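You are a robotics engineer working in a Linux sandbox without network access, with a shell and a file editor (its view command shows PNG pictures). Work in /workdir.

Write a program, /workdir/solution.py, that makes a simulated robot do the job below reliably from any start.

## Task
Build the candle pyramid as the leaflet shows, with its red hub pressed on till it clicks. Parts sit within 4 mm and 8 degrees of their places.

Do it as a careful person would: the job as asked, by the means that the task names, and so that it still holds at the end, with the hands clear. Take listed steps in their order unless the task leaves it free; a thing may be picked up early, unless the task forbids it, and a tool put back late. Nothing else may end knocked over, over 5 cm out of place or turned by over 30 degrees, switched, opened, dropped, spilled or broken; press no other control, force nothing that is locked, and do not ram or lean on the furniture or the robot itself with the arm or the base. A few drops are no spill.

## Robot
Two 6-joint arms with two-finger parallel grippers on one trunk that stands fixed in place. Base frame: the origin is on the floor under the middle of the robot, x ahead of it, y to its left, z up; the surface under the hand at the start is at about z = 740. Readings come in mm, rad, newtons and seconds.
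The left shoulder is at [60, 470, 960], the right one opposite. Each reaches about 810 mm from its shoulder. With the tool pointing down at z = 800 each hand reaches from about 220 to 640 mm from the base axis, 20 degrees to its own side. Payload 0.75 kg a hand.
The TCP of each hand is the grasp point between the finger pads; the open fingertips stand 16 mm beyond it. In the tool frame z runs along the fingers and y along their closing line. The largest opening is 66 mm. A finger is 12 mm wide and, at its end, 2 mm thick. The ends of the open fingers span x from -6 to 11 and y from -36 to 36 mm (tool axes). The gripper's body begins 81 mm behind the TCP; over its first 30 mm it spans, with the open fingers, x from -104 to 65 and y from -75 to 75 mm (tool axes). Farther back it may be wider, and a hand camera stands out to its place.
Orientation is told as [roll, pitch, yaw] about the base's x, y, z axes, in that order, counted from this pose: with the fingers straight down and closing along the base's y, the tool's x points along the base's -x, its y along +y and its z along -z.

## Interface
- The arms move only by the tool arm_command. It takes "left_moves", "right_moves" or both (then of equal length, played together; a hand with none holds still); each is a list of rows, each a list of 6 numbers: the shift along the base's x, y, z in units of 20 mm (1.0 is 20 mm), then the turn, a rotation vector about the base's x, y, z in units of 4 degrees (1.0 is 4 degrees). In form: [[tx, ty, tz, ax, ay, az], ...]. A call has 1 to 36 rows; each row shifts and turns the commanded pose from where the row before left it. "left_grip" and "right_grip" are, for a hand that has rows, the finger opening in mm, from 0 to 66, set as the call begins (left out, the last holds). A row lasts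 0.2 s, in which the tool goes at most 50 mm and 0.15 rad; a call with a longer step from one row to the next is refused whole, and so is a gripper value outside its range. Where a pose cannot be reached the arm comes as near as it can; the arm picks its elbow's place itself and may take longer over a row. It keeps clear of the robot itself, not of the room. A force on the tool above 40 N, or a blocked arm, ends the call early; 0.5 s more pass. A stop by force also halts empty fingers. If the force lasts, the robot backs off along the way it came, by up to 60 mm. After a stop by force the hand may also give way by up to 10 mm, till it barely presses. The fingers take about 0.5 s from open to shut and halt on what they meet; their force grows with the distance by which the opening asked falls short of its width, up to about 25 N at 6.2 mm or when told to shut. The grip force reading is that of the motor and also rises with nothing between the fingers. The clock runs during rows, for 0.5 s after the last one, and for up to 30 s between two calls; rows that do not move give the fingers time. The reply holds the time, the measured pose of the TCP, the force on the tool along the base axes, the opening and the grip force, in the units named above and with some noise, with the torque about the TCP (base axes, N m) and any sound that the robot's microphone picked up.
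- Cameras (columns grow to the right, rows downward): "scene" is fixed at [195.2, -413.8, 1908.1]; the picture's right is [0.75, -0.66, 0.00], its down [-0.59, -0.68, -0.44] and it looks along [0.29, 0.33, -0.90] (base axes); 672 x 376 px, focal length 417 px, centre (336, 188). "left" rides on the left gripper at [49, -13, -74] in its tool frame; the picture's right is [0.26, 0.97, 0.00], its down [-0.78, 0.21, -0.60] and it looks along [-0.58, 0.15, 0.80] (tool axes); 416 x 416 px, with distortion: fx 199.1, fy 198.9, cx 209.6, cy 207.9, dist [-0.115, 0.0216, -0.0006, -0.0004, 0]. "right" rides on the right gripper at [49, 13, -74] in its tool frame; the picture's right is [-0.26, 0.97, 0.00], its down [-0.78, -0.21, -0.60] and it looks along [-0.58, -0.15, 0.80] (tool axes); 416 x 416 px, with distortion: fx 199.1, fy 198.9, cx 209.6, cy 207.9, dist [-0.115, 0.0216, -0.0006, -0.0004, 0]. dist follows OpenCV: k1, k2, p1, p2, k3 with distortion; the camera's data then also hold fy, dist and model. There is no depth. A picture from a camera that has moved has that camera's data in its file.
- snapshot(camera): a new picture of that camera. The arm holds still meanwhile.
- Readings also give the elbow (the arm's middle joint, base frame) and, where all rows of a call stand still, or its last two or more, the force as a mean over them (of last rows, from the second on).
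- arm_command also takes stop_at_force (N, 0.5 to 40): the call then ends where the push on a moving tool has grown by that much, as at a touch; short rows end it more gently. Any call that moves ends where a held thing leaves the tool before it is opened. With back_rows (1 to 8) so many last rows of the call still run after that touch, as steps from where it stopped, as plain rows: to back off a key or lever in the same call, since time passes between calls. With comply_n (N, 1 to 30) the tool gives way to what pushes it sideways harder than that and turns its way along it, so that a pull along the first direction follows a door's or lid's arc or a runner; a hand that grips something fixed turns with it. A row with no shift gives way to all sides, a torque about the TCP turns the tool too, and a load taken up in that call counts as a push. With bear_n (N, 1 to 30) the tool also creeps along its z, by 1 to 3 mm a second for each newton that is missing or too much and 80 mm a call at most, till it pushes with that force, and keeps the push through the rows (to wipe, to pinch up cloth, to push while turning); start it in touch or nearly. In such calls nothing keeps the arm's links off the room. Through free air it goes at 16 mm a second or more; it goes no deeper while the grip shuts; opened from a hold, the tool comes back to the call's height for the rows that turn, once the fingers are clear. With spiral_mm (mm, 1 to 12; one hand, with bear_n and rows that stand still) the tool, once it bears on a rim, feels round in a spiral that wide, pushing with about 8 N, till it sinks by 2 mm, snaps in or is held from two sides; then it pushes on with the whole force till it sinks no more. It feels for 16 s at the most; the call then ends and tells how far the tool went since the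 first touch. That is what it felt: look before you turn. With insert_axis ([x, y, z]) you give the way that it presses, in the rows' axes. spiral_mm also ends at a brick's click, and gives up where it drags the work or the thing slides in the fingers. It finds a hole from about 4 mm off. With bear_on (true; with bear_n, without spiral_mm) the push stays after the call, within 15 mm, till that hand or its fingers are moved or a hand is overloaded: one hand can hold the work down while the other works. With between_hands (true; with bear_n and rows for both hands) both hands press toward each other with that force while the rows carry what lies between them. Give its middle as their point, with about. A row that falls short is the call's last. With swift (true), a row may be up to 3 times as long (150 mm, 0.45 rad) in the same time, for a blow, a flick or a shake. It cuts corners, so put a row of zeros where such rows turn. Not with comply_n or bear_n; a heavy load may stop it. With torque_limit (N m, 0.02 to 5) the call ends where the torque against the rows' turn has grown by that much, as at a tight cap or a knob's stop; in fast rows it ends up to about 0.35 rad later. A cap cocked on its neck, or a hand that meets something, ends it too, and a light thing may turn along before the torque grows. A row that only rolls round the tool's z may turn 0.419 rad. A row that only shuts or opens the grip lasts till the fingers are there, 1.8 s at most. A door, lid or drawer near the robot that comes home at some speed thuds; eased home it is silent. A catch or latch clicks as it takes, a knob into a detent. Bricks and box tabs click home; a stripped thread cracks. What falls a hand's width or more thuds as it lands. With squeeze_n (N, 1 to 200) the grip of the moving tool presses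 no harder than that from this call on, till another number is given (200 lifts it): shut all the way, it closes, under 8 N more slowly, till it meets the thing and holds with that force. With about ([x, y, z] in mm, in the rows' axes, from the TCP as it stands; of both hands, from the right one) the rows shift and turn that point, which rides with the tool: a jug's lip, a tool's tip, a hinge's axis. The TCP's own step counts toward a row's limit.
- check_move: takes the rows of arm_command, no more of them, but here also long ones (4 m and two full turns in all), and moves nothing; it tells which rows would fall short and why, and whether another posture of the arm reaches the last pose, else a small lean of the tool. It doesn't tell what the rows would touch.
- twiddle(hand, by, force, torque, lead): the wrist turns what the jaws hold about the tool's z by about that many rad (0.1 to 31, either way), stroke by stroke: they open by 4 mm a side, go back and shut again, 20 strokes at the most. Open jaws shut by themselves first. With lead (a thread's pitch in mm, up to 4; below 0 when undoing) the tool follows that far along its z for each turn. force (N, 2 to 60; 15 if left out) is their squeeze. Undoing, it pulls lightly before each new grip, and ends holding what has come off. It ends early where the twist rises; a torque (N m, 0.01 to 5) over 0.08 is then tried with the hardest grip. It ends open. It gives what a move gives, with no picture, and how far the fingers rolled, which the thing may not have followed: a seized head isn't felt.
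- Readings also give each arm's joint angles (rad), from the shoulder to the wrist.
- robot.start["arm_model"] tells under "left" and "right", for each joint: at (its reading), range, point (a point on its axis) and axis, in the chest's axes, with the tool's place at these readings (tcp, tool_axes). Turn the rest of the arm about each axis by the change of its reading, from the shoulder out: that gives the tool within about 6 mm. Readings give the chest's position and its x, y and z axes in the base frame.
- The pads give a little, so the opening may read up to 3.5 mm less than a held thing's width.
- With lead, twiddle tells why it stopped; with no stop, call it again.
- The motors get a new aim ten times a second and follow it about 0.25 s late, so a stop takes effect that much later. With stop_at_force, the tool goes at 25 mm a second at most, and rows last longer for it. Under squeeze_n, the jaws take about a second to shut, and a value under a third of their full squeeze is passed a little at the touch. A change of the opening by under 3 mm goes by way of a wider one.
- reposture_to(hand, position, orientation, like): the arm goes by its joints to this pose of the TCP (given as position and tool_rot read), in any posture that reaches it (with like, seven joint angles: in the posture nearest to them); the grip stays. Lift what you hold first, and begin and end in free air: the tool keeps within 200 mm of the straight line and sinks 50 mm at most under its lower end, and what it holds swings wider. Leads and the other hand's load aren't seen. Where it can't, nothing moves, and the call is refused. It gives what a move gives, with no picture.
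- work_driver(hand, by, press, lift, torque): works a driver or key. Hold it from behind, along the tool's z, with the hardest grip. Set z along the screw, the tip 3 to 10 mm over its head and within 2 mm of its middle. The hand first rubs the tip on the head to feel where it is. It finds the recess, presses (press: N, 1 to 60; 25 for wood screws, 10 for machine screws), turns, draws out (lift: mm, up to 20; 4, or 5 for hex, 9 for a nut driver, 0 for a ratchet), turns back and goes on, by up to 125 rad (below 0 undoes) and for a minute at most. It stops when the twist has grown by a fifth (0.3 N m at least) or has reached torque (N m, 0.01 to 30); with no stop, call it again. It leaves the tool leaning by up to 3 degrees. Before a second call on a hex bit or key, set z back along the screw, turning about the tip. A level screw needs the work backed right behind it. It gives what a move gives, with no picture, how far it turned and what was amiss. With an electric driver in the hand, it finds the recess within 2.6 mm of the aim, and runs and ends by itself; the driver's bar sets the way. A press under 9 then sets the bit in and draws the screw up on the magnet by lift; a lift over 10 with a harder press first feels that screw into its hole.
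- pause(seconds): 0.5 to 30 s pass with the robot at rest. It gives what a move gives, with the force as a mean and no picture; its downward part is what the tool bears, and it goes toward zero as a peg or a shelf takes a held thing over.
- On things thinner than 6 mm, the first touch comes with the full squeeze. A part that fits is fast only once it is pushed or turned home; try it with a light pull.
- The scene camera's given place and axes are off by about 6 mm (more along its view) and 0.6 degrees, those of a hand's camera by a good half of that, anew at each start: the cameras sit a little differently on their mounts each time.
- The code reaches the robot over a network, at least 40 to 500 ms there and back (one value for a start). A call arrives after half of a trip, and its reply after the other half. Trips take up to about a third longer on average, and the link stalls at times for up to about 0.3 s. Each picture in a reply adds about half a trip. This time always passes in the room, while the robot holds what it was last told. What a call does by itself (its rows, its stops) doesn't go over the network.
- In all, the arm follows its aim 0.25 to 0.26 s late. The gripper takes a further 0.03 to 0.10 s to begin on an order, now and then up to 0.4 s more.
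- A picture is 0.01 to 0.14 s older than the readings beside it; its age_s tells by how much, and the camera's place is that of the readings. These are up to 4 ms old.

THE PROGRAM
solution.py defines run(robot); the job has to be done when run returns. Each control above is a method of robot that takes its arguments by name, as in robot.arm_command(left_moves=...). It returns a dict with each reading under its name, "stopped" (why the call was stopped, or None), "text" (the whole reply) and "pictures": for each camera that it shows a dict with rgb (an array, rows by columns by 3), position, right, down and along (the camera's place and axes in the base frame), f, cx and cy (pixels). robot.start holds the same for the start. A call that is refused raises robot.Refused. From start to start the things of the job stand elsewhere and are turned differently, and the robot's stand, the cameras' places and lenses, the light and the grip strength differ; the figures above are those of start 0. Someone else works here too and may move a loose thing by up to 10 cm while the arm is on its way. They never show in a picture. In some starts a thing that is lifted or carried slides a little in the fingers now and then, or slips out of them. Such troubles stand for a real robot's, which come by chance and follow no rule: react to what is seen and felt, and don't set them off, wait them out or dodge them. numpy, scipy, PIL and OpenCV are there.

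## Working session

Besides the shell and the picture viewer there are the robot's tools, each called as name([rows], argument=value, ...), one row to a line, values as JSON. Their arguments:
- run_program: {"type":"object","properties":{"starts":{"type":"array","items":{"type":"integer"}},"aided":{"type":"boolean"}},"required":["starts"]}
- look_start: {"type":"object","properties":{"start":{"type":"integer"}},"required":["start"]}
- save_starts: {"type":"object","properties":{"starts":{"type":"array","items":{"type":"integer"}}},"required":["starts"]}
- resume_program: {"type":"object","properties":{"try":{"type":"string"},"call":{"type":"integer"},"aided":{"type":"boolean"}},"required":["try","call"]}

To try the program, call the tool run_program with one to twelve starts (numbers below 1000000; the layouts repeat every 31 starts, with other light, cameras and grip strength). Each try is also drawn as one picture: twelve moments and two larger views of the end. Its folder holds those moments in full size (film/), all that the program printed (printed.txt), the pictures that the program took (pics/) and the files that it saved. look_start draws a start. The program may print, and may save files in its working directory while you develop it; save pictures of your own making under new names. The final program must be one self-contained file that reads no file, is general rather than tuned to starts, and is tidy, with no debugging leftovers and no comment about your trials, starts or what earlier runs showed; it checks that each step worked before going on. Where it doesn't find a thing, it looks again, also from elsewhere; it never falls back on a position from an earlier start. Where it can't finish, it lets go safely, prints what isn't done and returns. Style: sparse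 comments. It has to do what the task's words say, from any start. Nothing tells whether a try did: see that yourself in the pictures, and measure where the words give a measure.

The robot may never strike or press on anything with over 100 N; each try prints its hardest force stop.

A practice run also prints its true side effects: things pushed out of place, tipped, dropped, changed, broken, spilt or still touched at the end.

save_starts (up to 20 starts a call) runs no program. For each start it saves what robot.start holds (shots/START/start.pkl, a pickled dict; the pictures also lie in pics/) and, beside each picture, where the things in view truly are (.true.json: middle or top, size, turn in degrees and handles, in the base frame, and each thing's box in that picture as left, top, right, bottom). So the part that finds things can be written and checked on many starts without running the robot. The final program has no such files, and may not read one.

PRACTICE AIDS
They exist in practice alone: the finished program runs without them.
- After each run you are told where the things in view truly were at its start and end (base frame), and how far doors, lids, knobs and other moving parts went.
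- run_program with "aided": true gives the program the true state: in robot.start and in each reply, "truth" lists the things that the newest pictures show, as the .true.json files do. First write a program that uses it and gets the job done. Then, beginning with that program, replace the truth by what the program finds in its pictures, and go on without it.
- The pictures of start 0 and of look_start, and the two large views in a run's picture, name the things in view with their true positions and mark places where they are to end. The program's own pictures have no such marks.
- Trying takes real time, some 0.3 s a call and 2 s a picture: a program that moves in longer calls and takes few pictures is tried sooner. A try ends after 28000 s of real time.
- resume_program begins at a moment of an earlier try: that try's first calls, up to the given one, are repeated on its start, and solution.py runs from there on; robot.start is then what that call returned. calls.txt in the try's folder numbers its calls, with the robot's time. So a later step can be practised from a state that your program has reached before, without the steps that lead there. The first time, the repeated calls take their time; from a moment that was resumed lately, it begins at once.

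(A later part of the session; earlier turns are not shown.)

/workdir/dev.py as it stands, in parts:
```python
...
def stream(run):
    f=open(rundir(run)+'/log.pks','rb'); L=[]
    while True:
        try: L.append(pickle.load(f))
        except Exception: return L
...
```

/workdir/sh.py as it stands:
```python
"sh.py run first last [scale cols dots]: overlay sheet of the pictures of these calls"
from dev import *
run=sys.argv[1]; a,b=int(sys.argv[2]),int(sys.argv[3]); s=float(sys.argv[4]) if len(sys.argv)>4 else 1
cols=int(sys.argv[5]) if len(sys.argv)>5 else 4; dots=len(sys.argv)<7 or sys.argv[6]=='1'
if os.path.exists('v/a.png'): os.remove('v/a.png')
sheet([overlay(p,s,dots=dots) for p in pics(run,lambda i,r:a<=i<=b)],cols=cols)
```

```bash
cd /workdir; python sh.py 029_start204 564 576 0.9 4 0; python - <<'EOF'
from devrun import *
for run,a,b in (('029_start204',560,574),('029_start195',700,711)):
    L=[e for e in stream(run) if e[0]!='pic']
    for i in range(a,b):
        n,k,r=L[i]
        if n!='snapshot': print(i,[ (x,len(v) if isinstance(v,list) else v) for x,v in k.items()],np.array(r['left_position']),np.array(r['left_wrist_force']),np.array(r['left_wrist_torque']),r['left_width'])
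EOF
```

```text
560 [('left_moves', 2)] [369.9 368.  777.9] [1.3 0.1 2.7] [0.12 0.12 0.04] 18.9
561 [('left_moves', 2)] [369.2 367.5 778. ] [ 7.4 -1.1 -4.7] [0.1  0.09 0.01] 18.9
562 [('left_moves', 2)] [369.6 367.2 779.4] [ 6.7 -3.5 -4.5] [0.02 0.07 0.14] 18.9
563 [('left_moves', 2)] [370.2 367.7 779.4] [-5.7  2.   1.8] [-0.01 -0.03  0.01] 18.9
564 [('left_moves', 2)] [368.1 368.4 777.4] [ 1.6 -1.3  2.2] [0.01 0.12 0.01] 18.9
565 [('left_moves', 2)] [371.3 368.  779.4] [ 0.2 -0.7 -3.6] [-0.04  0.05 -0.01] 18.9
566 [('left_moves', 2)] [370.3 368.7 778.4] [ 0.2 -0.7  1.6] [-0.04 -0.11  0.02] 18.9
568 [('left_moves', 1), ('left_grip', 0.0), ('squeeze_n', 6)] [369.5 368.9 778.1] [ 1.9 -1.8  3.1] [ 0.05  0.06 -0.02] 8.2
569 [('left_moves', 1), ('left_grip', 0.0), ('squeeze_n', 200)] [369.5 368.9 778.1] [ 2.9 -1.2  3.5] [ 0.07  0.01 -0.04] 8.2
570 [('left_moves', 10)] [368.1 369.8 816.5] [ 5.8 -2.3 -8.6] [ 0.07 -0.16 -0.07] 8.7
572 [('right_moves', 17)] [368.  370.1 817. ] [ 4.6 -2.3 -7.2] [ 0.08 -0.14  0.01] 8.8
573 [('left_moves', 35)] [ 359.2   -1.9 1034.4] [-4.7  9.6 -3.6] [-0.18  0.03  0.09] 7.9
700 [('left_moves', 2)] [420.7 317.4 781.4] [ 8.  -2.9 -4.8] [-0.06 -0.03 -0.02] 18.9
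701 [('left_moves', 2)] [420.4 317.9 781.8] [ 7.1 -2.6 -3.6] [-0.06  0.04 -0.01] 18.9
702 [('left_moves', 2)] [420.6 317.9 781.8] [-0.4 -0.5 -3.7] [-0.12  0.14 -0.07] 18.9
703 [('left_moves', 2)] [420.9 318.3 782. ] [-3.  -0.1  0.2] [-0.02  0.02  0.03] 18.9
704 [('left_moves', 2)] [419.2 317.6 782.9] [-1.6  0.8  3.6] [-0.08 -0.09  0.03] 18.9
705 [('left_moves', 1), ('left_grip', 0.0), ('squeeze_n', 6)] [418.9 317.2 782.8] [0.2 0.6 2.2] [ 0.01  0.02 -0.06] 8.9
706 [('left_moves', 1), ('left_grip', 0.0), ('squeeze_n', 200)] [418.8 317.1 782.7] [-1.   1.5  2. ] [-0.01  0.01 -0.05] 8.9
707 [('left_moves', 9)] [416.6 317.8 818.6] [-0.7  0.2 -8.1] [ 0.12 -0.14  0.05] 7.7
709 [('right_moves', 36)] [418.1 316.8 820.6] [ 1.2 -0.7 -7.1] [ 0.08 -0.08  0.07] 7.7
710 [('right_moves', 9)] [418.4 316.6 821.1] [ 1.2 -0.3 -6.1] [ 0.12 -0.08  0.08] 7.7
```

View /workdir/v/a.png

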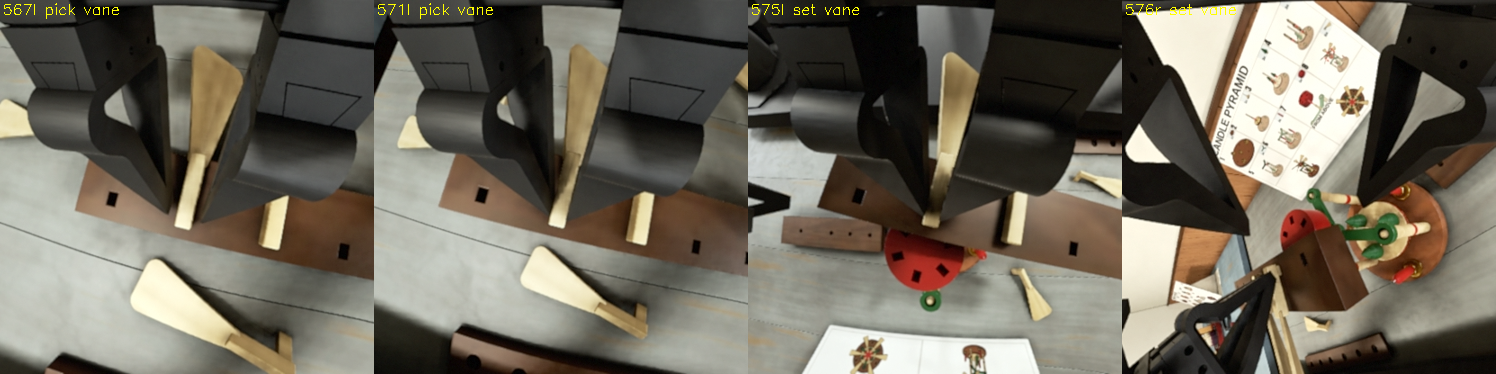

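```bash
cd /workdir; cat > f.sh <<'EOF'
#!/bin/bash
sed -n "$2p" runs/$1/out.txt | grep -v "stops so far='[0-9], the hardest at 40 N' $" | sed 's/np\.[a-z0-9]*//g;s/stops so far=[^N]*N.//;s/  */ /g;s/OFF\[[^]]*\]//' | grep -v '== check' | cut -c1-${3:-130}
EOF
chmod +x f.sh; ./f.sh 029_start188 238,275; echo; ./f.sh 029_start197 172,182;  ./f.sh 029_start197 226,236; ./f.sh 029_start197 272,318; echo; ./f.sh 029_start200 212,224; ./f.sh 029_start200 250,312
```

```text
750 vane [(1.9, 'left', 0), (1.98, 'left', 0)]
750 take [528. 378. 755.] 35.56 grip [14. 0. 5.] 30.0
757 at grip [ 0.35 0.81 -0.59 -0.2 -0.22 0.19]
759 closed 8.7 [-1.09 0.68 -0.15 -0.44 0.07 0.05]
761 lifted 8.7 [-0.05 0.01 0.67 0.14 -0.27 -0.18]
765 far [ 1.1 4.6 28.2] tilt [-0.4 -0.2] yaw -1.6 sig 0.5 Fz -0.6 ,va113/95,tu8/100,va86/89,va59/5,va56/76,ba39 R:va76/97,va83/96,
769 retraced vane [ 0. 0. 0. -0.25 0.13 -5.99] [ 0.26 -3.58 1.59 1.23 0.65 5.25] 94 0.02 0.97
770 over [ 4.1 2.3 25. ] tilt [12.3 1. ] yaw -0.2 sig 0.6 Fz 5.8 ,va129/95,tu8/100,va80/98,va73/1,va58/86,ba28 R:va74/100,va65/93,
vane: out of reach; trying again
788 turned right 60.0 [ 0.28 -0.76 0.28 -3.02 -0.46 45.49]
794 far [-1.1 3. 31.7] tilt [-1. 0.] yaw -1.0 sig 0.5 Fz -2.8 ,tu11/45,va101/96,va71/94,va52/86,va78/0,ba49 R:va150/95,yo70/88,va7
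797 over  [ 3.8 2.7 21.9] tilt [0.5 0.9] yaw -0.8 sig 0.5 Fz 6.0 ,va135/97,tu15/100,va68/89,va42/83,va77/2,ba5 R:va149/94,yo74/94,
804 pushed  [ 0.6 3.8 16. ] tilt [3.7 1.1] yaw -2.1 sig 1.0 Fz 6.3 1,va142/99,tu14/100,va59/94,va44/90,va77/2,ba R:va145/95,yo68/8
807 over  [ 0.1 2.9 19.6] tilt [6.5 1.1] yaw -1.6 sig 0.5 Fz -4.1 ,va137/97,tu14/100,va67/94,va46/91,va71/2,ba5 R:va151/96,yo69/79
816 retraced vane [-0.89 -0.05 3.9 0. 0. 0. ] [ 0.34 0.3 0.98 -3.97 -2.31 0.39] 61 0.48 0.76
816 pushed  [ 0.7 1.1 11.3] tilt [ 5.1 -1.4] yaw -0.9 sig 1.2 Fz -1.2 ,va135/89,va61/88,va42/80,va72/1,ba43/90,hu86 R:va150/94,yo6
819 pushed  [2.3 2.1 9.5] tilt [ 3.8 -0. ] yaw -0.5 sig 0.7 Fz 0.7 9,va62/62,va59/74,va39/71,va66/3,ba46/89,hu97 R:va152/94,yo67/9
822 pushed  [ 2.3 2.4 14.4] tilt [6.5 0.2] yaw -1.0 sig 0.8 Fz 12.8 7,va62/77,va59/79,va40/75,va67/1,ba48/87,hu99 R:va154/94,yo67/
vane: out of reach; trying again
825 put down vane 2.93 [435. 463. 756.] 36.0
835 lost vane [437. 461. 756.]
835 left discover 0.5s [] unsure va-0.1
vane: the vane is not where it was; trying again
840 !! heard='thud'heard: thud 
842 scene discover 0.0s [] unsure va-0.1
844 left discover 0.0s [] unsure 
844 vane []
851 lost vane [634. 141. 754.]
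851 left discover 0.4s [] unsure va-0.1
vane: the vane is not where it was; trying again
857 scene discover 0.0s [] unsure va-0.1
859 left discover 0.8s [('vane', 13, 498, 408, 0.99)] unsure 

540 lifted 8.6 [-1.08 0.82 0.4 0.37 0.33 3.19]
545 far [ 6.1 5.1 26.7] tilt [ 1.1 -0.5] yaw 1.5 sig 0.3 Fz -3.0 91,yo111/93,tu14/100,va51/94,ba48/87,hu149/86 R:yo139/94,va139/98
548 over [ 0.5 -0.1 22.5] tilt [-0. -0.4] yaw 0.4 sig 0.2 Fz -5.3 /92,yo120/92,tu19/94,va55/94,ba49/91,hu124/97 R:yo140/94,tu50/84
556 pushed [ 3.4 1.1 17.5] tilt [ 1.6 -0.3] yaw 0.3 sig 0.3 Fz -2.4 6,yo120/96,tu17/100,va48/91,ba49/85,hu129/100 R:yo140/94,tu48/
559 over [ 4.9 0.9 20.6] tilt [ 1.5 -0.3] yaw 0.2 sig 0.3 Fz -6.0 96,yo117/97,tu19/100,va50/94,ba54/88,hu138/95 R:yo140/90,tu49/81
568 pushed  [ 5.6 2.1 17.9] tilt [ 5.5 -1.6] yaw 1.1 sig 0.3 Fz 8.2 93,yo119/94,tu18/100,va40/97,ba51/84,hu142/97 R:yo135/92,tu44/
571 over  [ 6.7 2.9 19.6] tilt [ 5.3 -1.4] yaw 1.1 sig 0.3 Fz -1.7 93,yo118/95,tu20/100,va47/93,ba55/89,hu141/98 R:yo131/95,tu44/8
vane: out of reach; trying again
573 put down vane 3.93 [371. 333. 756.] 36.0
752 put down vane 4.54 [338. 340. 756.] 36.0
762 vane [(5.08, 'left', -100), (5.25, 'left', 140), (4.22, 'left', 0)]
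762 take [339. 340. 756.] 35.04 grip [14. 0. 5.] 30.0
772 at grip [0.63 0.11 0.65 0.89 0.1 0.03]
774 closed 8.4 [ 1.12 -0.83 1.73 0.87 -0.02 -0.11]
776 lifted 8.2 [ 0.34 -0.05 -0.74 -0.04 2.52 0.76]
vane: the place is out of reach; trying again
778 put down vane 3.7 [334. 362. 756.] 36.0
914 turned right -80.0 [ -0.74 0.12 0.16 -2.22 -0.31 -120.03]
914 vane [(4.88, 'left', -20), (3.11, 'left', 20)]
925 retraced vane [ 0. 0. 0. 0.21 -0.18 -5.99] [ 5.23 -3.45 -1.01 -0.08 1.4 -6.13] 99 0.41 0.94
925 turned right 20.0 [ 0.87 -2.55 -1.16 1.09 0.13 8.82]
925 vane [(4.9, 'left', 140), (3.65, 'left', 20)]
929 retraced vane [ 0. 0. 0. -0.15 0.11 6. ] [-6.58 -3.27 0.9 0.6 -1.23 -2.59] 73 0.03 0.93
931 retraced vane [ 0. 0. 0. -0.34 0.11 5.99] [ 0.3 -3.14 0.52 0.79 -0.84 4.21] 80 0.05 0.85
vane: out of reach; trying again
941 vane [(4.59, 'left', 0)]
941 take [384. 395. 755.] 36.6 grip [14. 0. 5.] 30.0
950 at grip [ 0.37 -0.87 0.26 -0.01 0.61 0.61]
952 closed 8.2 [ 1.73 0.63 0.86 -0.04 0.47 0.8 ]
954 lifted 7.8 [0. 0. 0. 0. 0. 0.]
958 retraced vane [4.51 0. 7.79 0. 0. 0. ] [ 2.94 -4.04 9.47 -15.46 -11.12 -0.89] 99 0.41 0.94
959 far [-0.2 -4.7 35.2] tilt [20.2 -5.2] yaw -17.3 sig 0.3 Fz -3.3 7,yo38/39,tu29/82,va106/96,va60/73,ba27/74,va R:va62/96,va112/
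vane: out of reach; trying again
961 put down vane 4.7 [330. 364. 756.] 36.0
976 vane [(6.66, 'left', 120), (4.49, 'left', 0)]
976 take [332. 363. 756.] 35.62 grip [14. 0. 5.] 30.0
989 at grip [ 1.04 0.33 1.11 -0.27 0.67 0.37]
998 closed 8.0 [-0.77 -0.54 -0.16 -0.38 1.09 0.43]
1000 lifted 8.0 [ 0.23 -0.23 0.5 0.34 -0.52 -0.1 ]
1007 far [ 1.9 1.6 31.7] tilt [-0.9 0. ] yaw -0.6 sig 0.3 Fz -2.5 ,va123/100,tu8/100,va94/98,va101/81,va62/98,b R:va81/95,va108/96
1011 over [-0.4 -2.4 21.4] tilt [-0.3 0.2] yaw -0.3 sig 0.2 Fz 4.5 ,va126/98,tu9/100,va97/91,va105/83,va61/98,ba R:va78/93,tu91/75
1017 pushed [-0. 0.4 9.4] tilt [-0. 0.2] yaw -0.5 sig 0.3 Fz 3.7 ,va145/97,tu10/100,va100/96,va111/91,va55/98, R:va80/88,tu94/72,v
1020 pushed [-0. 0.7 1. ] tilt [0.1 0.1] yaw -0.4 sig 0.3 Fz 4.2 5,yo69/91,tu11/90,va105/98,va108/98,va48/93,b R:va76/97,tu92/73,v
1025 sits vane after 1 [0.19 0.53 1.2 ] 1.97 0.4
1025 vane []
vane: out of reach; trying again
1029 vane []
1035 pressing [-8. 2.9 9.7] [ 3.54 -2.72 12.67]
1036 dragged [10.6 -5.7 -5.7] [-11.32 48.23 3.68]
1037 lost vane [632. 58. 755.]
1041 scene discover 0.0s [] unsure va-0.1
1043 right discover 0.9s [('vane', 13, 646, 6, 1.0)] unsure 
1043 vane []
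vane: out of reach; trying again
1045 vane []

679 retraced vane [ 0. 0. 0. -1.27 -1.17 39.96] [11.22 1.34 2.01 -0.47 3.1 3.72] 67 0.15 1.0
679 turned right -80.0 [ 0.6 0.33 -0.09 0.01 1.43 -36.92]
679 vane [(4.42, 'left', 0)]
679 take [323. 55. 756.] 36.29 grip [27. 0. 5.] 30.0
686 at grip [ 0.25 0.13 0.65 -0.47 -0.35 -0.25]
688 closed 8.3 [ 0.69 2.03 0.36 -0.55 -0.19 0.55]
690 lifted 8.4 [-1.3 -0.91 0.23 0.77 -0.81 1.91]
vane: the place is out of reach; trying again
706 retraced vane [ 0. 0. 0. -0.94 -0.63 20.97] [12.43 -2.7 1.49 0.01 3.43 7.72] 40 0.25 0.99
706 turned right -80.0 [ 4.37 -2.74 1. 0.04 0.24 -50.19]
803 take [299. 276. 755.] 37.93 grip [27. 0. 5.] 30.0
811 at grip [ 1.02 0.43 -0.08 -0.22 0.44 -1.2 ]
813 closed 8.6 [ 1.05 0.91 -1.08 -0.27 0.67 -0.85]
815 lifted 8.6 [-0.69 0.68 -0.05 -0.77 0.42 1.33]
820 far [ 1.2 1.4 26.3] tilt [0.2 0.8] yaw 0.4 sig 0.3 Fz -3.5 ,va107/97,tu15/93,va111/99,va71/95,va103/98,v R:yo92/98,va117/96,va
823 over [-1.1 -1.2 23.2] tilt [-0.2 0.8] yaw 0.4 sig 0.2 Fz -5.4 ,va110/97,tu13/84,va113/96,va73/90,va102/100, R:yo89/95,va69/97,
831 retraced vane [ 3.84 0. -7.18 0. 18. -0. ] [-0.07 0.94 -1.24 0.88 2.63 1.26] 82 0.23 1.01
831 pushed [ 7.4 -0. 17.9] tilt [18. 0.3] yaw 0.0 sig 1.0 Fz 3.2 ,va129/98,tu22/95,va131/97,va54/90,va85/100,v R:va76/97,yo95/93,v
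834 over [ 6.2 -2.1 23.2] tilt [17.5 1.5] yaw 0.9 sig 0.3 Fz -4.8 ,va123/98,tu21/95,va129/98,va55/94,va92/100,v R:va76/97,yo95/93,
vane: out of reach; trying again
837 put down vane 4.29 [476. 297. 756.] 36.0
848 vane [(4.0, 'left', 0)]
848 take [480. 297. 755.] 36.36 grip [27. 0. 5.] 30.0
857 at grip [ 0.18 -0.4 0.61 0.11 0.51 -0.31]
859 closed 9.2 [ 1.43 0.62 1.1 0.59 0.25 -0.17]
861 lifted 9.2 [-0.3 0.69 0.55 -0.89 -0.26 2.22]
867 far [-0.7 1.5 36. ] tilt [1.9 2.5] yaw -1.1 sig 0.3 Fz -1.0 7,va107/97,tu13/100,va101/97,va80/96,va101/87 R:va140/99,yo49/100,
871 over [ 1.5 -0.9 20.9] tilt [-0.4 0.6] yaw 0.2 sig 0.3 Fz -1.1 4,va115/98,tu14/92,va113/99,va64/95,va104/100 R:va139/81,yo49/95
878 pushed  [ 0.9 -0.6 17.5] tilt [2.2 0.4] yaw 0.3 sig 0.4 Fz 6.3 7,va120/98,tu15/86,va115/91,va64/96,va107/90, R:va138/85,yo47/9
881 over [ 0.4 -2.6 22.3] tilt [2.3 1. ] yaw 0.9 sig 0.3 Fz -5.2 ,va117/97,tu13/92,va114/97,va69/94,va105/92,v R:va137/84,yo48/97,
891 pushed [ 2.7 2.4 17.7] tilt [3.3 0.5] yaw 0.2 sig 0.4 Fz 7.1 ,va118/97,tu17/88,va123/99,va61/91,va108/90,v R:va137/86,yo46/97,
894 over  [ 4.5 2. 22.4] tilt [3.1 1. ] yaw 0.6 sig 0.3 Fz -3.7 ,va122/100,tu18/94,va124/97,va60/90,va107/91, R:va137/89,yo48/95,v
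vane: out of reach; trying again
896 put down vane 4.36 [499. 287. 756.] 36.0
906 vane [(5.15, 'left', 0)]
906 take [500. 288. 755.] 35.87 grip [27. 0. 5.] 30.0
913 at grip [-0.87 -0.03 -0.24 0.17 0.53 0.18]
915 closed 9.2 [-2.84 0.28 -0.94 0.41 0.69 -0.02]
917 lifted 9.2 [-1.42 0.79 1.1 -1.4 -0.49 1.62]
923 far  [ 3. 2.1 30.2] tilt [0.8 1.8] yaw -0.8 sig 0.3 Fz -3.7 6,va111/96,tu17/94,va113/94,va70/94,va98/94,v R:va91/98,yo70/85,va
929 over  [ 1.7 -0. 21.2] tilt [-0. 0.7] yaw 0.1 sig 0.2 Fz -4.0 4,va121/97,tu18/77,va112/98,va68/95,va105/98, R:va94/100,yo69/88,
934 pushed  [ 0.5 -0.3 17.4] tilt [0.7 0.3] yaw -0.1 sig 0.3 Fz 5.2 5,va120/100,tu18/83,va114/99,va68/97,va106/95 R:va93/100,yo67/
937 over  [ 2.7 -1.2 25.5] tilt [0.8 0.9] yaw 0.4 sig 0.3 Fz -5.3 0,va122/99,tu18/88,va112/98,va69/91,va100/94, R:va96/98,yo69/86,
943 pushed  [-0.5 0.1 17.6] tilt [2.6 0.7] yaw -0.0 sig 0.3 Fz 6.1 6,va124/96,tu17/88,va112/96,va66/96,va103/94, R:va97/100,yo70/8
946 over  [ 1.9 -0.6 23.2] tilt [2.5 1.3] yaw 0.2 sig 0.3 Fz -5.7 2,va121/99,tu18/88,va114/97,va72/95,va99/97,v R:va98/98,yo70/87,
953 pushed  [ 3.5 5.1 15.6] tilt [3.6 1.5] yaw 1.7 sig 0.3 Fz -0.1 ,va125/99,tu18/94,va122/96,va51/94,va104/98,v R:va94/98,yo67/89
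956 over  [ 4.8 4.9 19.4] tilt [4.4 3.8] yaw 2.4 sig 0.3 Fz -1.7 ,va131/99,va124/97,tu18/88,va53/96,va102/100, R:va98/98,yo65/90,v
vane: out of reach; trying again
958 put down vane 6.44 [530. 127. 756.] 36.0
968 vane [(6.37, 'left', 0)]
968 take [534. 125. 755.] 36.92 grip [27. 0. 5.] 30.0
978 at grip [ 0.77 -0.92 0.68 0.3 0.48 0. ]
983 closed 9.6 [ 1.91 1.31 -0.92 0.1 0.45 -0.03]
985 lifted 9.5 [ 2.34 1.26 -1.55 -3.55 1.93 0.84]
vane: the place is out of reach; trying again
987 put down vane 6.95 [522. 174. 756.] 36.0
996 vane [(7.08, 'left', 0)]
996 take [524. 172. 755.] 37.49 grip [27. 0. 5.] 30.0
1007 at grip [-0.27 0.16 -1.21 0.17 0.59 0.09]
1009 closed 8.9 [-0.18 0.5 -0.6 0.32 0.44 -0.06]
1011 lifted 8.9 [-0.39 1.05 -0.19 -0.31 0.69 3.25]
vane: the place is out of reach; trying again
1013 put down vane 6.32 [550. 232. 756.] 36.0
```

```bash
cd /workdir && wc -l src/*.py && cat src/a_math.py src/b_shape.py src/c_parts.py
```

```text
   146 src/a_math.py
   173 src/b_shape.py
    84 src/c_parts.py
   286 src/d_vision.py
   241 src/e_filter.py
   148 src/f_detect.py
   180 src/g_world.py
   321 src/h_motion.py
   291 src/i_plan.py
   219 src/j_handle.py
   191 src/k_build.py
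  2280 total
"""Builds the candle pyramid with two soft arms.

Every part has a 3D model whose outline is fitted to the pictures.  One Kalman filter holds the poses of all parts
and the errors of both arms, so each picture also calibrates the robot.  While one hand sets a part, the other
watches from the side.
"""
import contextlib
import functools
import itertools

import cv2
import numpy as np
from scipy.spatial import ConvexHull

DEG = np.pi / 180
EX, EY, EZ = np.eye(3)
TABLE_Z = 740.0
HANDS = ("left", "right")
OTHER = {"left": "right", "right": "left"}
norm = np.linalg.norm
cv2.setNumThreads(1)


# ---------------------------------------------------------------- poses

def vec(*values):
    return np.array(values, float)


def unit(v):
    return v / max(norm(v), 1e-12)


def cross(a, b):
    return vec(a[1] * b[2] - a[2] * b[1], a[2] * b[0] - a[0] * b[2], a[0] * b[1] - a[1] * b[0])


def skew(v):
    return np.array([[0, -v[2], v[1]], [v[2], 0, -v[0]], [-v[1], v[0], 0]], float)


def rot(w):
    return cv2.Rodrigues(np.asarray(w, float))[0]


def rotvec(R):
    w = vec(R[2, 1] - R[1, 2], R[0, 2] - R[2, 0], R[1, 0] - R[0, 1]) / 2
    s, c = norm(w), (np.trace(R) - 1) / 2
    if s < 1e-4 and c < 0:
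        return cv2.Rodrigues(np.ascontiguousarray(R))[0].ravel()
    return w * (np.arctan2(s, c) / s if s > 1e-12 else 1.0)


def spin(axis, a):
    """Rotation matrices about a coordinate axis, for one angle or many."""
    j, k = (axis + 1) % 3, (axis + 2) % 3
    R = np.zeros(np.shape(a) + (3, 3))
    R[..., axis, axis] = 1
    R[..., j, j] = R[..., k, k] = np.cos(a)
    R[..., k, j] = np.sin(a)
    R[..., j, k] = -R[..., k, j]
    return R


def rot_x(a):
    return spin(0, a)


def rot_y(a):
    return spin(1, a)


def rot_z(a):
    return spin(2, a)


def wrap(a, period=2 * np.pi):
    return (a + period / 2) % period - period / 2


def heading(v):
    return np.arctan2(v[1], v[0])


def level(a):
    return np.stack([np.cos(a), np.sin(a), 0 * a], -1)


def angle_between(a, b):
    return np.arctan2(norm(cross(a, b)), a @ b)


def turn_onto(a, b):
    return rot(unit(cross(a, b)) * angle_between(a, b))


class Pose:
    """One rigid pose, or an array of them."""
    __slots__ = ("p", "R")

    def __init__(self, p=(0, 0, 0), R=None):
        self.p = np.array(p, float)
        self.R = np.eye(3) if R is None else R
        if self.p.ndim > 1 or self.R.ndim > 2:
            count = np.broadcast_shapes(self.p.shape[:-1], self.R.shape[:-2])
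            self.p, self.R = np.broadcast_to(self.p, count + (3,)), np.broadcast_to(self.R, count + (3, 3))

    def __mul__(self, other):
        return Pose(self.p + (self.R @ other.p[..., None])[..., 0], self.R @ other.R)

    def __getitem__(self, index):
        return Pose(self.p[index], self.R[index])

    def __call__(self, points):
        return np.asarray(points, float) @ self.R.swapaxes(-1, -2) + (self.p[..., None, :] if self.p.ndim > 1 else self.p)

    def inv(self):
        return Pose(-(self.p[..., None, :] @ self.R)[..., 0, :], self.R.swapaxes(-1, -2))

    def local(self, points):
        return (np.asarray(points, float) - self.p) @ self.R

    def shifted(self, d):
        return Pose(self.p + d, self.R)

    def moved(self, twist):
        return Pose(self.p + twist[:3], rot(twist[3:]) @ self.R)

    def twist_to(self, other):
        return np.concatenate([other.p - self.p, rotvec(other.R @ self.R.T)])

    def tilt(self):
        return angle_between(self.R[:, 2], EZ)


def lever(arm):
    """Carries a twist to a point that lies `arm` away."""
    M = np.eye(6)
    M[:3, 3:] = -skew(arm)
    return M


def in_axes(R):
    M = np.zeros((6, 6))
    M[:3, :3] = M[3:, 3:] = R
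    return M


# ---------------------------------------------------------------- solids

TABLE, WOOD, DARK, BRASS, CREAM, RED, GREEN, RACK, BLACK, PALE, ANY = range(11)


class Lathe:
    """A solid of revolution; the profile lists (radius, height, material from here on), anticlockwise."""

    def __init__(self, profile, xy=(0, 0)):
        rows, material = [], None
        for row in profile:
            material = row[2] if len(row) > 2 else material
            rows.append((row[0], row[1], material))
        self.r, self.z, material = np.array(rows, float).T
        self.material = material[:-1].astype(int)
        self.origin = vec(*xy, 0)
        self.dr, self.dz = np.diff(self.r), np.diff(self.z)
        self.flat = np.abs(self.dz) < 1e-6
        self.slope = self.dr / np.where(self.flat, 1, self.dz)
        self.centre = self.origin + EZ * (self.z.min() + self.z.max()) / 2
        self.radius = np.hypot(self.r, self.z - self.centre[2]).max()

    def cast(self, eye, rays):
        o = eye - self.origin
        dx, dy, dz = rays[:, :1], rays[:, 1:2], rays[:, 2:]
        r_eye = self.r[:-1] + self.slope * (o[2] - self.z[:-1])
        a = dx * dx + dy * dy - (self.slope * dz) ** 2
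        b = o[0] * dx + o[1] * dy - r_eye * self.slope * dz
        c = o[0] ** 2 + o[1] ** 2 - r_eye ** 2
        with np.errstate(all="ignore"):
            t = c / (np.sign(self.dz) * np.sqrt(b * b - a * c) - b)
            s = (o[2] + t * dz - self.z[:-1]) / self.dz
            f = self.flat
            if f.any():
                t[:, f] = tf = (self.z[:-1][f] - o[2]) / dz
                s[:, f] = (np.hypot(o[0] + tf * dx, o[1] + tf * dy) - self.r[:-1][f]) / self.dr[f]
            t = np.where((s >= 0) & (s <= 1) & (t > 1), t, np.inf)
        return t.min(1), self.material[t.argmin(1)]

    def edges(self, eye, step):
        o = eye - self.origin
        rho, phi = np.hypot(o[0], o[1]) + 1e-9, heading(o)
        need = self.dz * self.r[:-1] + self.dr * (o[2] - self.z[:-1])
        points, tangents = [], []
        for i in np.flatnonzero(np.abs(need) < np.abs(self.dz) * rho):
            n = max(1, round(np.hypot(self.dr[i], self.dz[i]) / step))
            s = (np.arange(n)[:, None] + 0.5) / n
            half = np.arccos(need[i] / (self.dz[i] * rho))
            for out in (level(phi + half), level(phi - half)):
                along = out * self.dr[i] + EZ * self.dz[i]
                points.append(out * self.r[i] + EZ * self.z[i] + s * along)
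                tangents.append(np.broadcast_to(along, (n, 3)))
        last = len(self.dz) - 1
        for i in np.flatnonzero(self.r > 0.8):
            n = max(12, int(2 * np.pi * self.r[i] / step))
            a = np.arange(n) * 2 * np.pi / n
            below, above = max(i - 1, 0), min(i, last)
            front = [self.dz[k] * rho * np.cos(a) > need[k] for k in (below, above)]
            plain = below != above and self.material[below] == self.material[above]
            a = a[front[0] ^ front[1] if plain else front[0] | front[1]] + phi
            c, s = np.cos(a), np.sin(a)
            points.append(np.stack([self.r[i] * c, self.r[i] * s, 0 * a + self.z[i]], 1))
            tangents.append(np.stack([-s, c, 0 * a], 1))
        return np.concatenate(points) + self.origin, np.concatenate(tangents)

    def distance(self, points):
        d = points - self.origin
        r, z = np.hypot(d[:, :1], d[:, 1:2]) - self.r[:-1], d[:, 2:] - self.z[:-1]
        s = np.clip((r * self.dr + z * self.dz) / (self.dr ** 2 + self.dz ** 2), 0, 1)
        gap = np.hypot(r - s * self.dr, z - s * self.dz).min(1)
        inside = (((z > 0) != (z > self.dz)) & (r < self.slope * z)).sum(1) % 2 == 1
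        return np.where(inside, -gap, gap)

    def corners(self):
        ring = np.array([level(a) for a in np.arange(12) * np.pi / 6])
        return np.concatenate([ring * r + EZ * z for r, z in zip(self.r, self.z)]) + self.origin


class Convex:
    def __init__(self, points, material):
        self.points = np.array(points, float)
        hull = ConvexHull(self.points)
        _, first, face = np.unique(hull.equations.round(3) + 0.0, axis=0, return_index=True, return_inverse=True)
        face = face.ravel()
        self.normals, self.offsets = hull.equations[first, :3], hull.equations[first, 3]
        lines = [(np.delete(tri, k), (face[i], face[j])) for i, tri in enumerate(hull.simplices)
                 for k, j in enumerate(hull.neighbors[i]) if face[i] < face[j]]
        self.ends = self.points[np.array([line[0] for line in lines])]
        self.faces = np.array([line[1] for line in lines])
        self.material = material
        self.centre = (self.points.min(0) + self.points.max(0)) / 2
        self.radius = norm(self.points - self.centre, axis=1).max()

    def cast(self, eye, rays):
        rate = rays @ self.normals.T
        with np.errstate(all="ignore"):
            t = -(self.normals @ eye + self.offsets) / rate
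        enter, leave = np.where(rate < 0, t, -np.inf).max(1), np.where(rate > 0, t, np.inf).min(1)
        return np.where((enter <= leave) & (enter > 0), enter, np.inf), np.full(len(rays), self.material)

    def edges(self, eye, step):
        front = (self.normals @ eye + self.offsets > 0)[self.faces]
        ends = self.ends[front[:, 0] ^ front[:, 1]]
        along = ends[:, 1] - ends[:, 0]
        count = np.round(norm(along, axis=1) / step + 0.2).astype(int)
        line = np.repeat(np.arange(len(ends)), count)
        s = (np.arange(len(line)) - (np.cumsum(count) - count)[line] + 0.5) / count[line]
        return ends[line, 0] + s[:, None] * along[line], along[line]

    def distance(self, points):
        return (points @ self.normals.T + self.offsets).max(1)

    def corners(self):
        return self.points


def box(x, y, z, material, pose=Pose()):
    return Convex(pose(list(itertools.product(x, y, z))), material)


def spot(radius, z, xy=(0, 0), material=DARK):
    return Lathe([(radius, z + 0.05, material), (0, z + 0.05)], xy)


class Shape:
    def __init__(self, *pieces):
        self.pieces = pieces
        self.materials = {int(m) for piece in pieces for m in np.ravel(piece.material)}
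        self.corners = np.concatenate([piece.corners() for piece in pieces])
        self.centre = (self.corners.min(0) + self.corners.max(0)) / 2
        self.radius = norm(self.corners - self.centre, axis=1).max() * 1.02

    def skin(self):
        """Points spread over the surface."""
        eyes = self.centre + 1000 * np.array([*itertools.product((-1, 1), repeat=3), EX, EY, EZ])
        points = np.concatenate([piece.edges(eye, 4)[0] for piece in self.pieces for eye in eyes])
        return points[np.unique((points / 7).round(), axis=0, return_index=True)[1]]

    def distance(self, points, limit):
        """Distance of each point from the solid, exact up to its limit."""
        result = limit.copy()
        for piece in self.pieces:
            near = np.flatnonzero(norm(points - piece.centre, axis=1) - piece.radius < result)
            if len(near):
                result[near] = np.minimum(result[near], piece.distance(points[near]))
        return result


def passes(ball, eye, rays):
    d = ball.centre - eye
    gap = d @ d - ball.radius ** 2
    return np.flatnonzero(rays @ d > (np.sqrt(gap) if gap > 0 else -np.inf))


def cast(scene, eye, rays):
    """Distance, scene index and material that each unit ray meets first; the scene lists (shape, pose)."""
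    depth = np.full(len(rays), np.inf)
    owner, material = np.full(len(rays), -1), np.full(len(rays), ANY)
    for k, (shape, pose) in enumerate(scene):
        o, local = pose.local(eye), rays @ pose.R
        near = passes(shape, o, local)
        local = local[near]
        for piece in shape.pieces if len(near) else ():
            some = passes(piece, o, local)
            if len(some):
                t, m = piece.cast(o, local[some])
                nearer = t < depth[near[some]]
                hit = near[some][nearer]
                depth[hit], owner[hit], material[hit] = t[nearer], k, m[nearer]
    return depth, owner, material


# ---------------------------------------------------------------- the parts (mm, z up as they stand)

PIXEL_ORIGIN = -0.5


def ring(radius, first, count=3):
    return [radius * level(first * DEG + 2 * np.pi * k / count)[:2] for k in range(count)]


PILLAR_HOLES, CUPS = ring(70, 90), ring(79.5, 30)
BASE = Shape(
    Lathe([(0, 0, WOOD), (97, 0), (100, 3), (100, 14.5), (96, 20), (0, 20)]),
    Lathe([(8.8, 20, BRASS), (8.8, 40), (5.4, 40, DARK), (0, 40)]),
    *[spot(4, 20, xy) for xy in PILLAR_HOLES],
    *[Lathe([(15.3, 20, BRASS), (16, 22), (9.3, 22), (9.3, 36.5), (7.5, 36.5, DARK), (0, 36.5)], xy) for xy in CUPS])
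PILLAR = Shape(Lathe([(0, 0, CREAM), (2.4, 0), (3.9, 3), (3.9, 12), (8, 12), (8, 31), (7.1, 35), (7.1, 80), (7.9, 81, RED), (7.9, 93, CREAM),
                      (7.1, 94), (7.1, 139), (8, 143), (8, 162), (3.9, 162), (3.9, 171), (2.4, 174), (0, 174)]))
YOKE = Shape(
    Lathe([(0, 0, GREEN), (15.6, 0), (15.6, 10), (6.8, 10, DARK), (0, 10)]),
    *[Lathe([(0, 0, GREEN), (11.8, 0), (11.8, 10), (5.9, 10, DARK), (0, 10)], xy) for xy in PILLAR_HOLES],
    *[box((12, 62), (-6.8, 6.8), (0.5, 9.4), GREEN, Pose(R=rot_z(heading(xy)))) for xy in PILLAR_HOLES])
TREE_HOLES = ring(34, 0)
TURNTABLE = Shape(
    Lathe([(0, 0, BRASS), (3, 0), (3.8, 1), (3.8, 24), (0, 24)]),
    Lathe([(0, 24, CREAM), (52, 24), (52, 27, RED), (52, 33.7, CREAM), (52, 37), (0, 37)]),
    Lathe([(0, 37, CREAM), (7, 37), (7, 101.5), (6, 104), (7.3, 116), (4.7, 124.4), (0, 124.4)]),
    Lathe([(0, 124.4, BRASS), (3.7, 124.4), (3.7, 196), (2.3, 196), (2.3, 205), (1, 208), (0, 208)]),
    *[spot(7.2, 37, xy) for xy in TREE_HOLES])
TREE = Shape(Lathe([(0, 0, CREAM), (5.8, 0), (6.8, 1), (6.8, 16, GREEN), (14, 16), (14, 23.6), (6.5, 34), (11, 34), (4, 47.5), (8, 47.5),
                    (0.6, 64), (0, 64)]))
CANDLE = Shape(Lathe([(0, 0, RED), (6.1, 0), (7, 1.3), (7, 68), (2.9, 75), (0, 75)]))
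SLOTS = [Pose(R=rot_z(k * np.pi / 3)) * Pose((21.1, 0, 28)) for k in range(6)]
HUB = Shape(Lathe([(0, 0, RED), (29, 0), (32, 2.2), (32, 26.8), (31.3, 28), (0, 28)]),
            *[box((-4.55, 4.55), (-3.05, 3.05), (-0.1, 0.05), DARK, slot) for slot in SLOTS])
VANE = Shape(
    box((-5.7, 38.5), (-4.3, 4.3), (0, 9.2), CREAM), box((-4.4, 4.4), (-2.95, 2.95), (-16.4, 0), CREAM),
    Convex(Pose((0, 0, 4.8), rot_x(35 * DEG))([(x, side * y, z) for x, y in ((33.3, 5.8), (102.6, 21.2), (107.1, 19.6), (110.3, 15.3))
                                               for side in (-1, 1) for z in (-1.25, 1.25)]), CREAM))
RACKS = {kind: Shape(box((-x / 2, x / 2), (-y / 2, y / 2), (0, z), RACK))
         for kind, x, y, z in (("pillar", 252, 64, 26), ("candle", 296, 44, 16), ("vane", 300, 53, 24))}
ROW_MIDDLES = dict(pillar=-55.3, candle=-80.0)
LEAFLET = Shape(box((0, 3), (-210, 210), (0, 297), PALE, Pose(R=rot_y(30 * DEG))))


PAD = vec(3.3, 0, 16)


@functools.lru_cache(16)
def fingers(width):
    blade = vec((-1.5, 0, 16), (8.05, 0, 16), (-1.5, 2.55, 16), (8.05, 2.55, 16),
                (-21.9, 5.7, -40), (19.5, 5.7, -40), (-21.9, 26.7, -40), (19.5, 26.7, -40))
    return Shape(*[Convex((blade + EY * width / 2) * (1, side, 1), BLACK) for side in (-1, 1)])


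@functools.lru_cache(16)
def hand_body(width):
    root = vec((-22.5, 5, -39), (21, 5, -39), (-22.5, 27, -39), (21, 28, -39),
               (-30, 6, -56), (29, 6, -52), (-30, 30, -56), (29, 31, -52),
               (-28, 6, -74), (24, 6, -74), (-28, 29, -74), (24, 29, -74))
    return Shape(*[Convex((root + EY * width / 2) * (1, side, 1), BLACK) for side in (-1, 1)],
                 box((-30, 22), (-77, 77), (-97, -72), BLACK), box((-36, 22), (-30, 30), (-230, -97), BLACK),
                 box((-114, -36), (-25, 25), (-136, -97), BLACK))


@functools.lru_cache(16)
def hand_balls(width):
    """The gripper as balls (x, y, z, radius), with a margin that grows away from the fingertips."""
    balls = [(52, y, -79, 19) for y in (-13, 13)] + [(32, 0, -86, 14), (-52, 0, -124, 18), (-10, 0, -115, 38), (-10, 0, -152, 42)]
    balls += [(x, y, -84, 19) for x in (-17, 8) for y in np.linspace(-64, 64, 7)]
    balls += [(x, y, -116, 24) for x in (-97, -76) for y in (-11, 11)]
    for back in (1.8, 7, 14, 24, 36, 51, 68):
        r = min(1.4 + 0.18 * back, 14)
        balls += [(x, side * (width / 2 + min(0.1 * back, 6) + r), 16 - back, r) for side in (-1, 1)
                  for x in np.linspace(-1.5 - 0.365 * back + 0.8 * r, 8.05 + 0.25 * back - 0.8 * r, 3)]
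    return np.array(balls)


CAMERA_BODY = Shape(box((26, 70), (-34, 34), (-104, -62), BLACK))
UPPER_LINK, LOWER_LINK = Shape(box((-45, 45), (-45, 45), (0, 345), BLACK)), Shape(box((-42, 42), (-42, 42), (-100, 300), BLACK))
STAND_EDGE = 178, 838
STAND = Shape(box((-400, STAND_EDGE[0]), (-640, 640), (TABLE_Z, STAND_EDGE[1]), ANY),
              *[Lathe([(0, 836, ANY), (105, 836), (75, 900), (60, 1010), (0, 1010)], (60, y)) for y in (-470, 470)])
```

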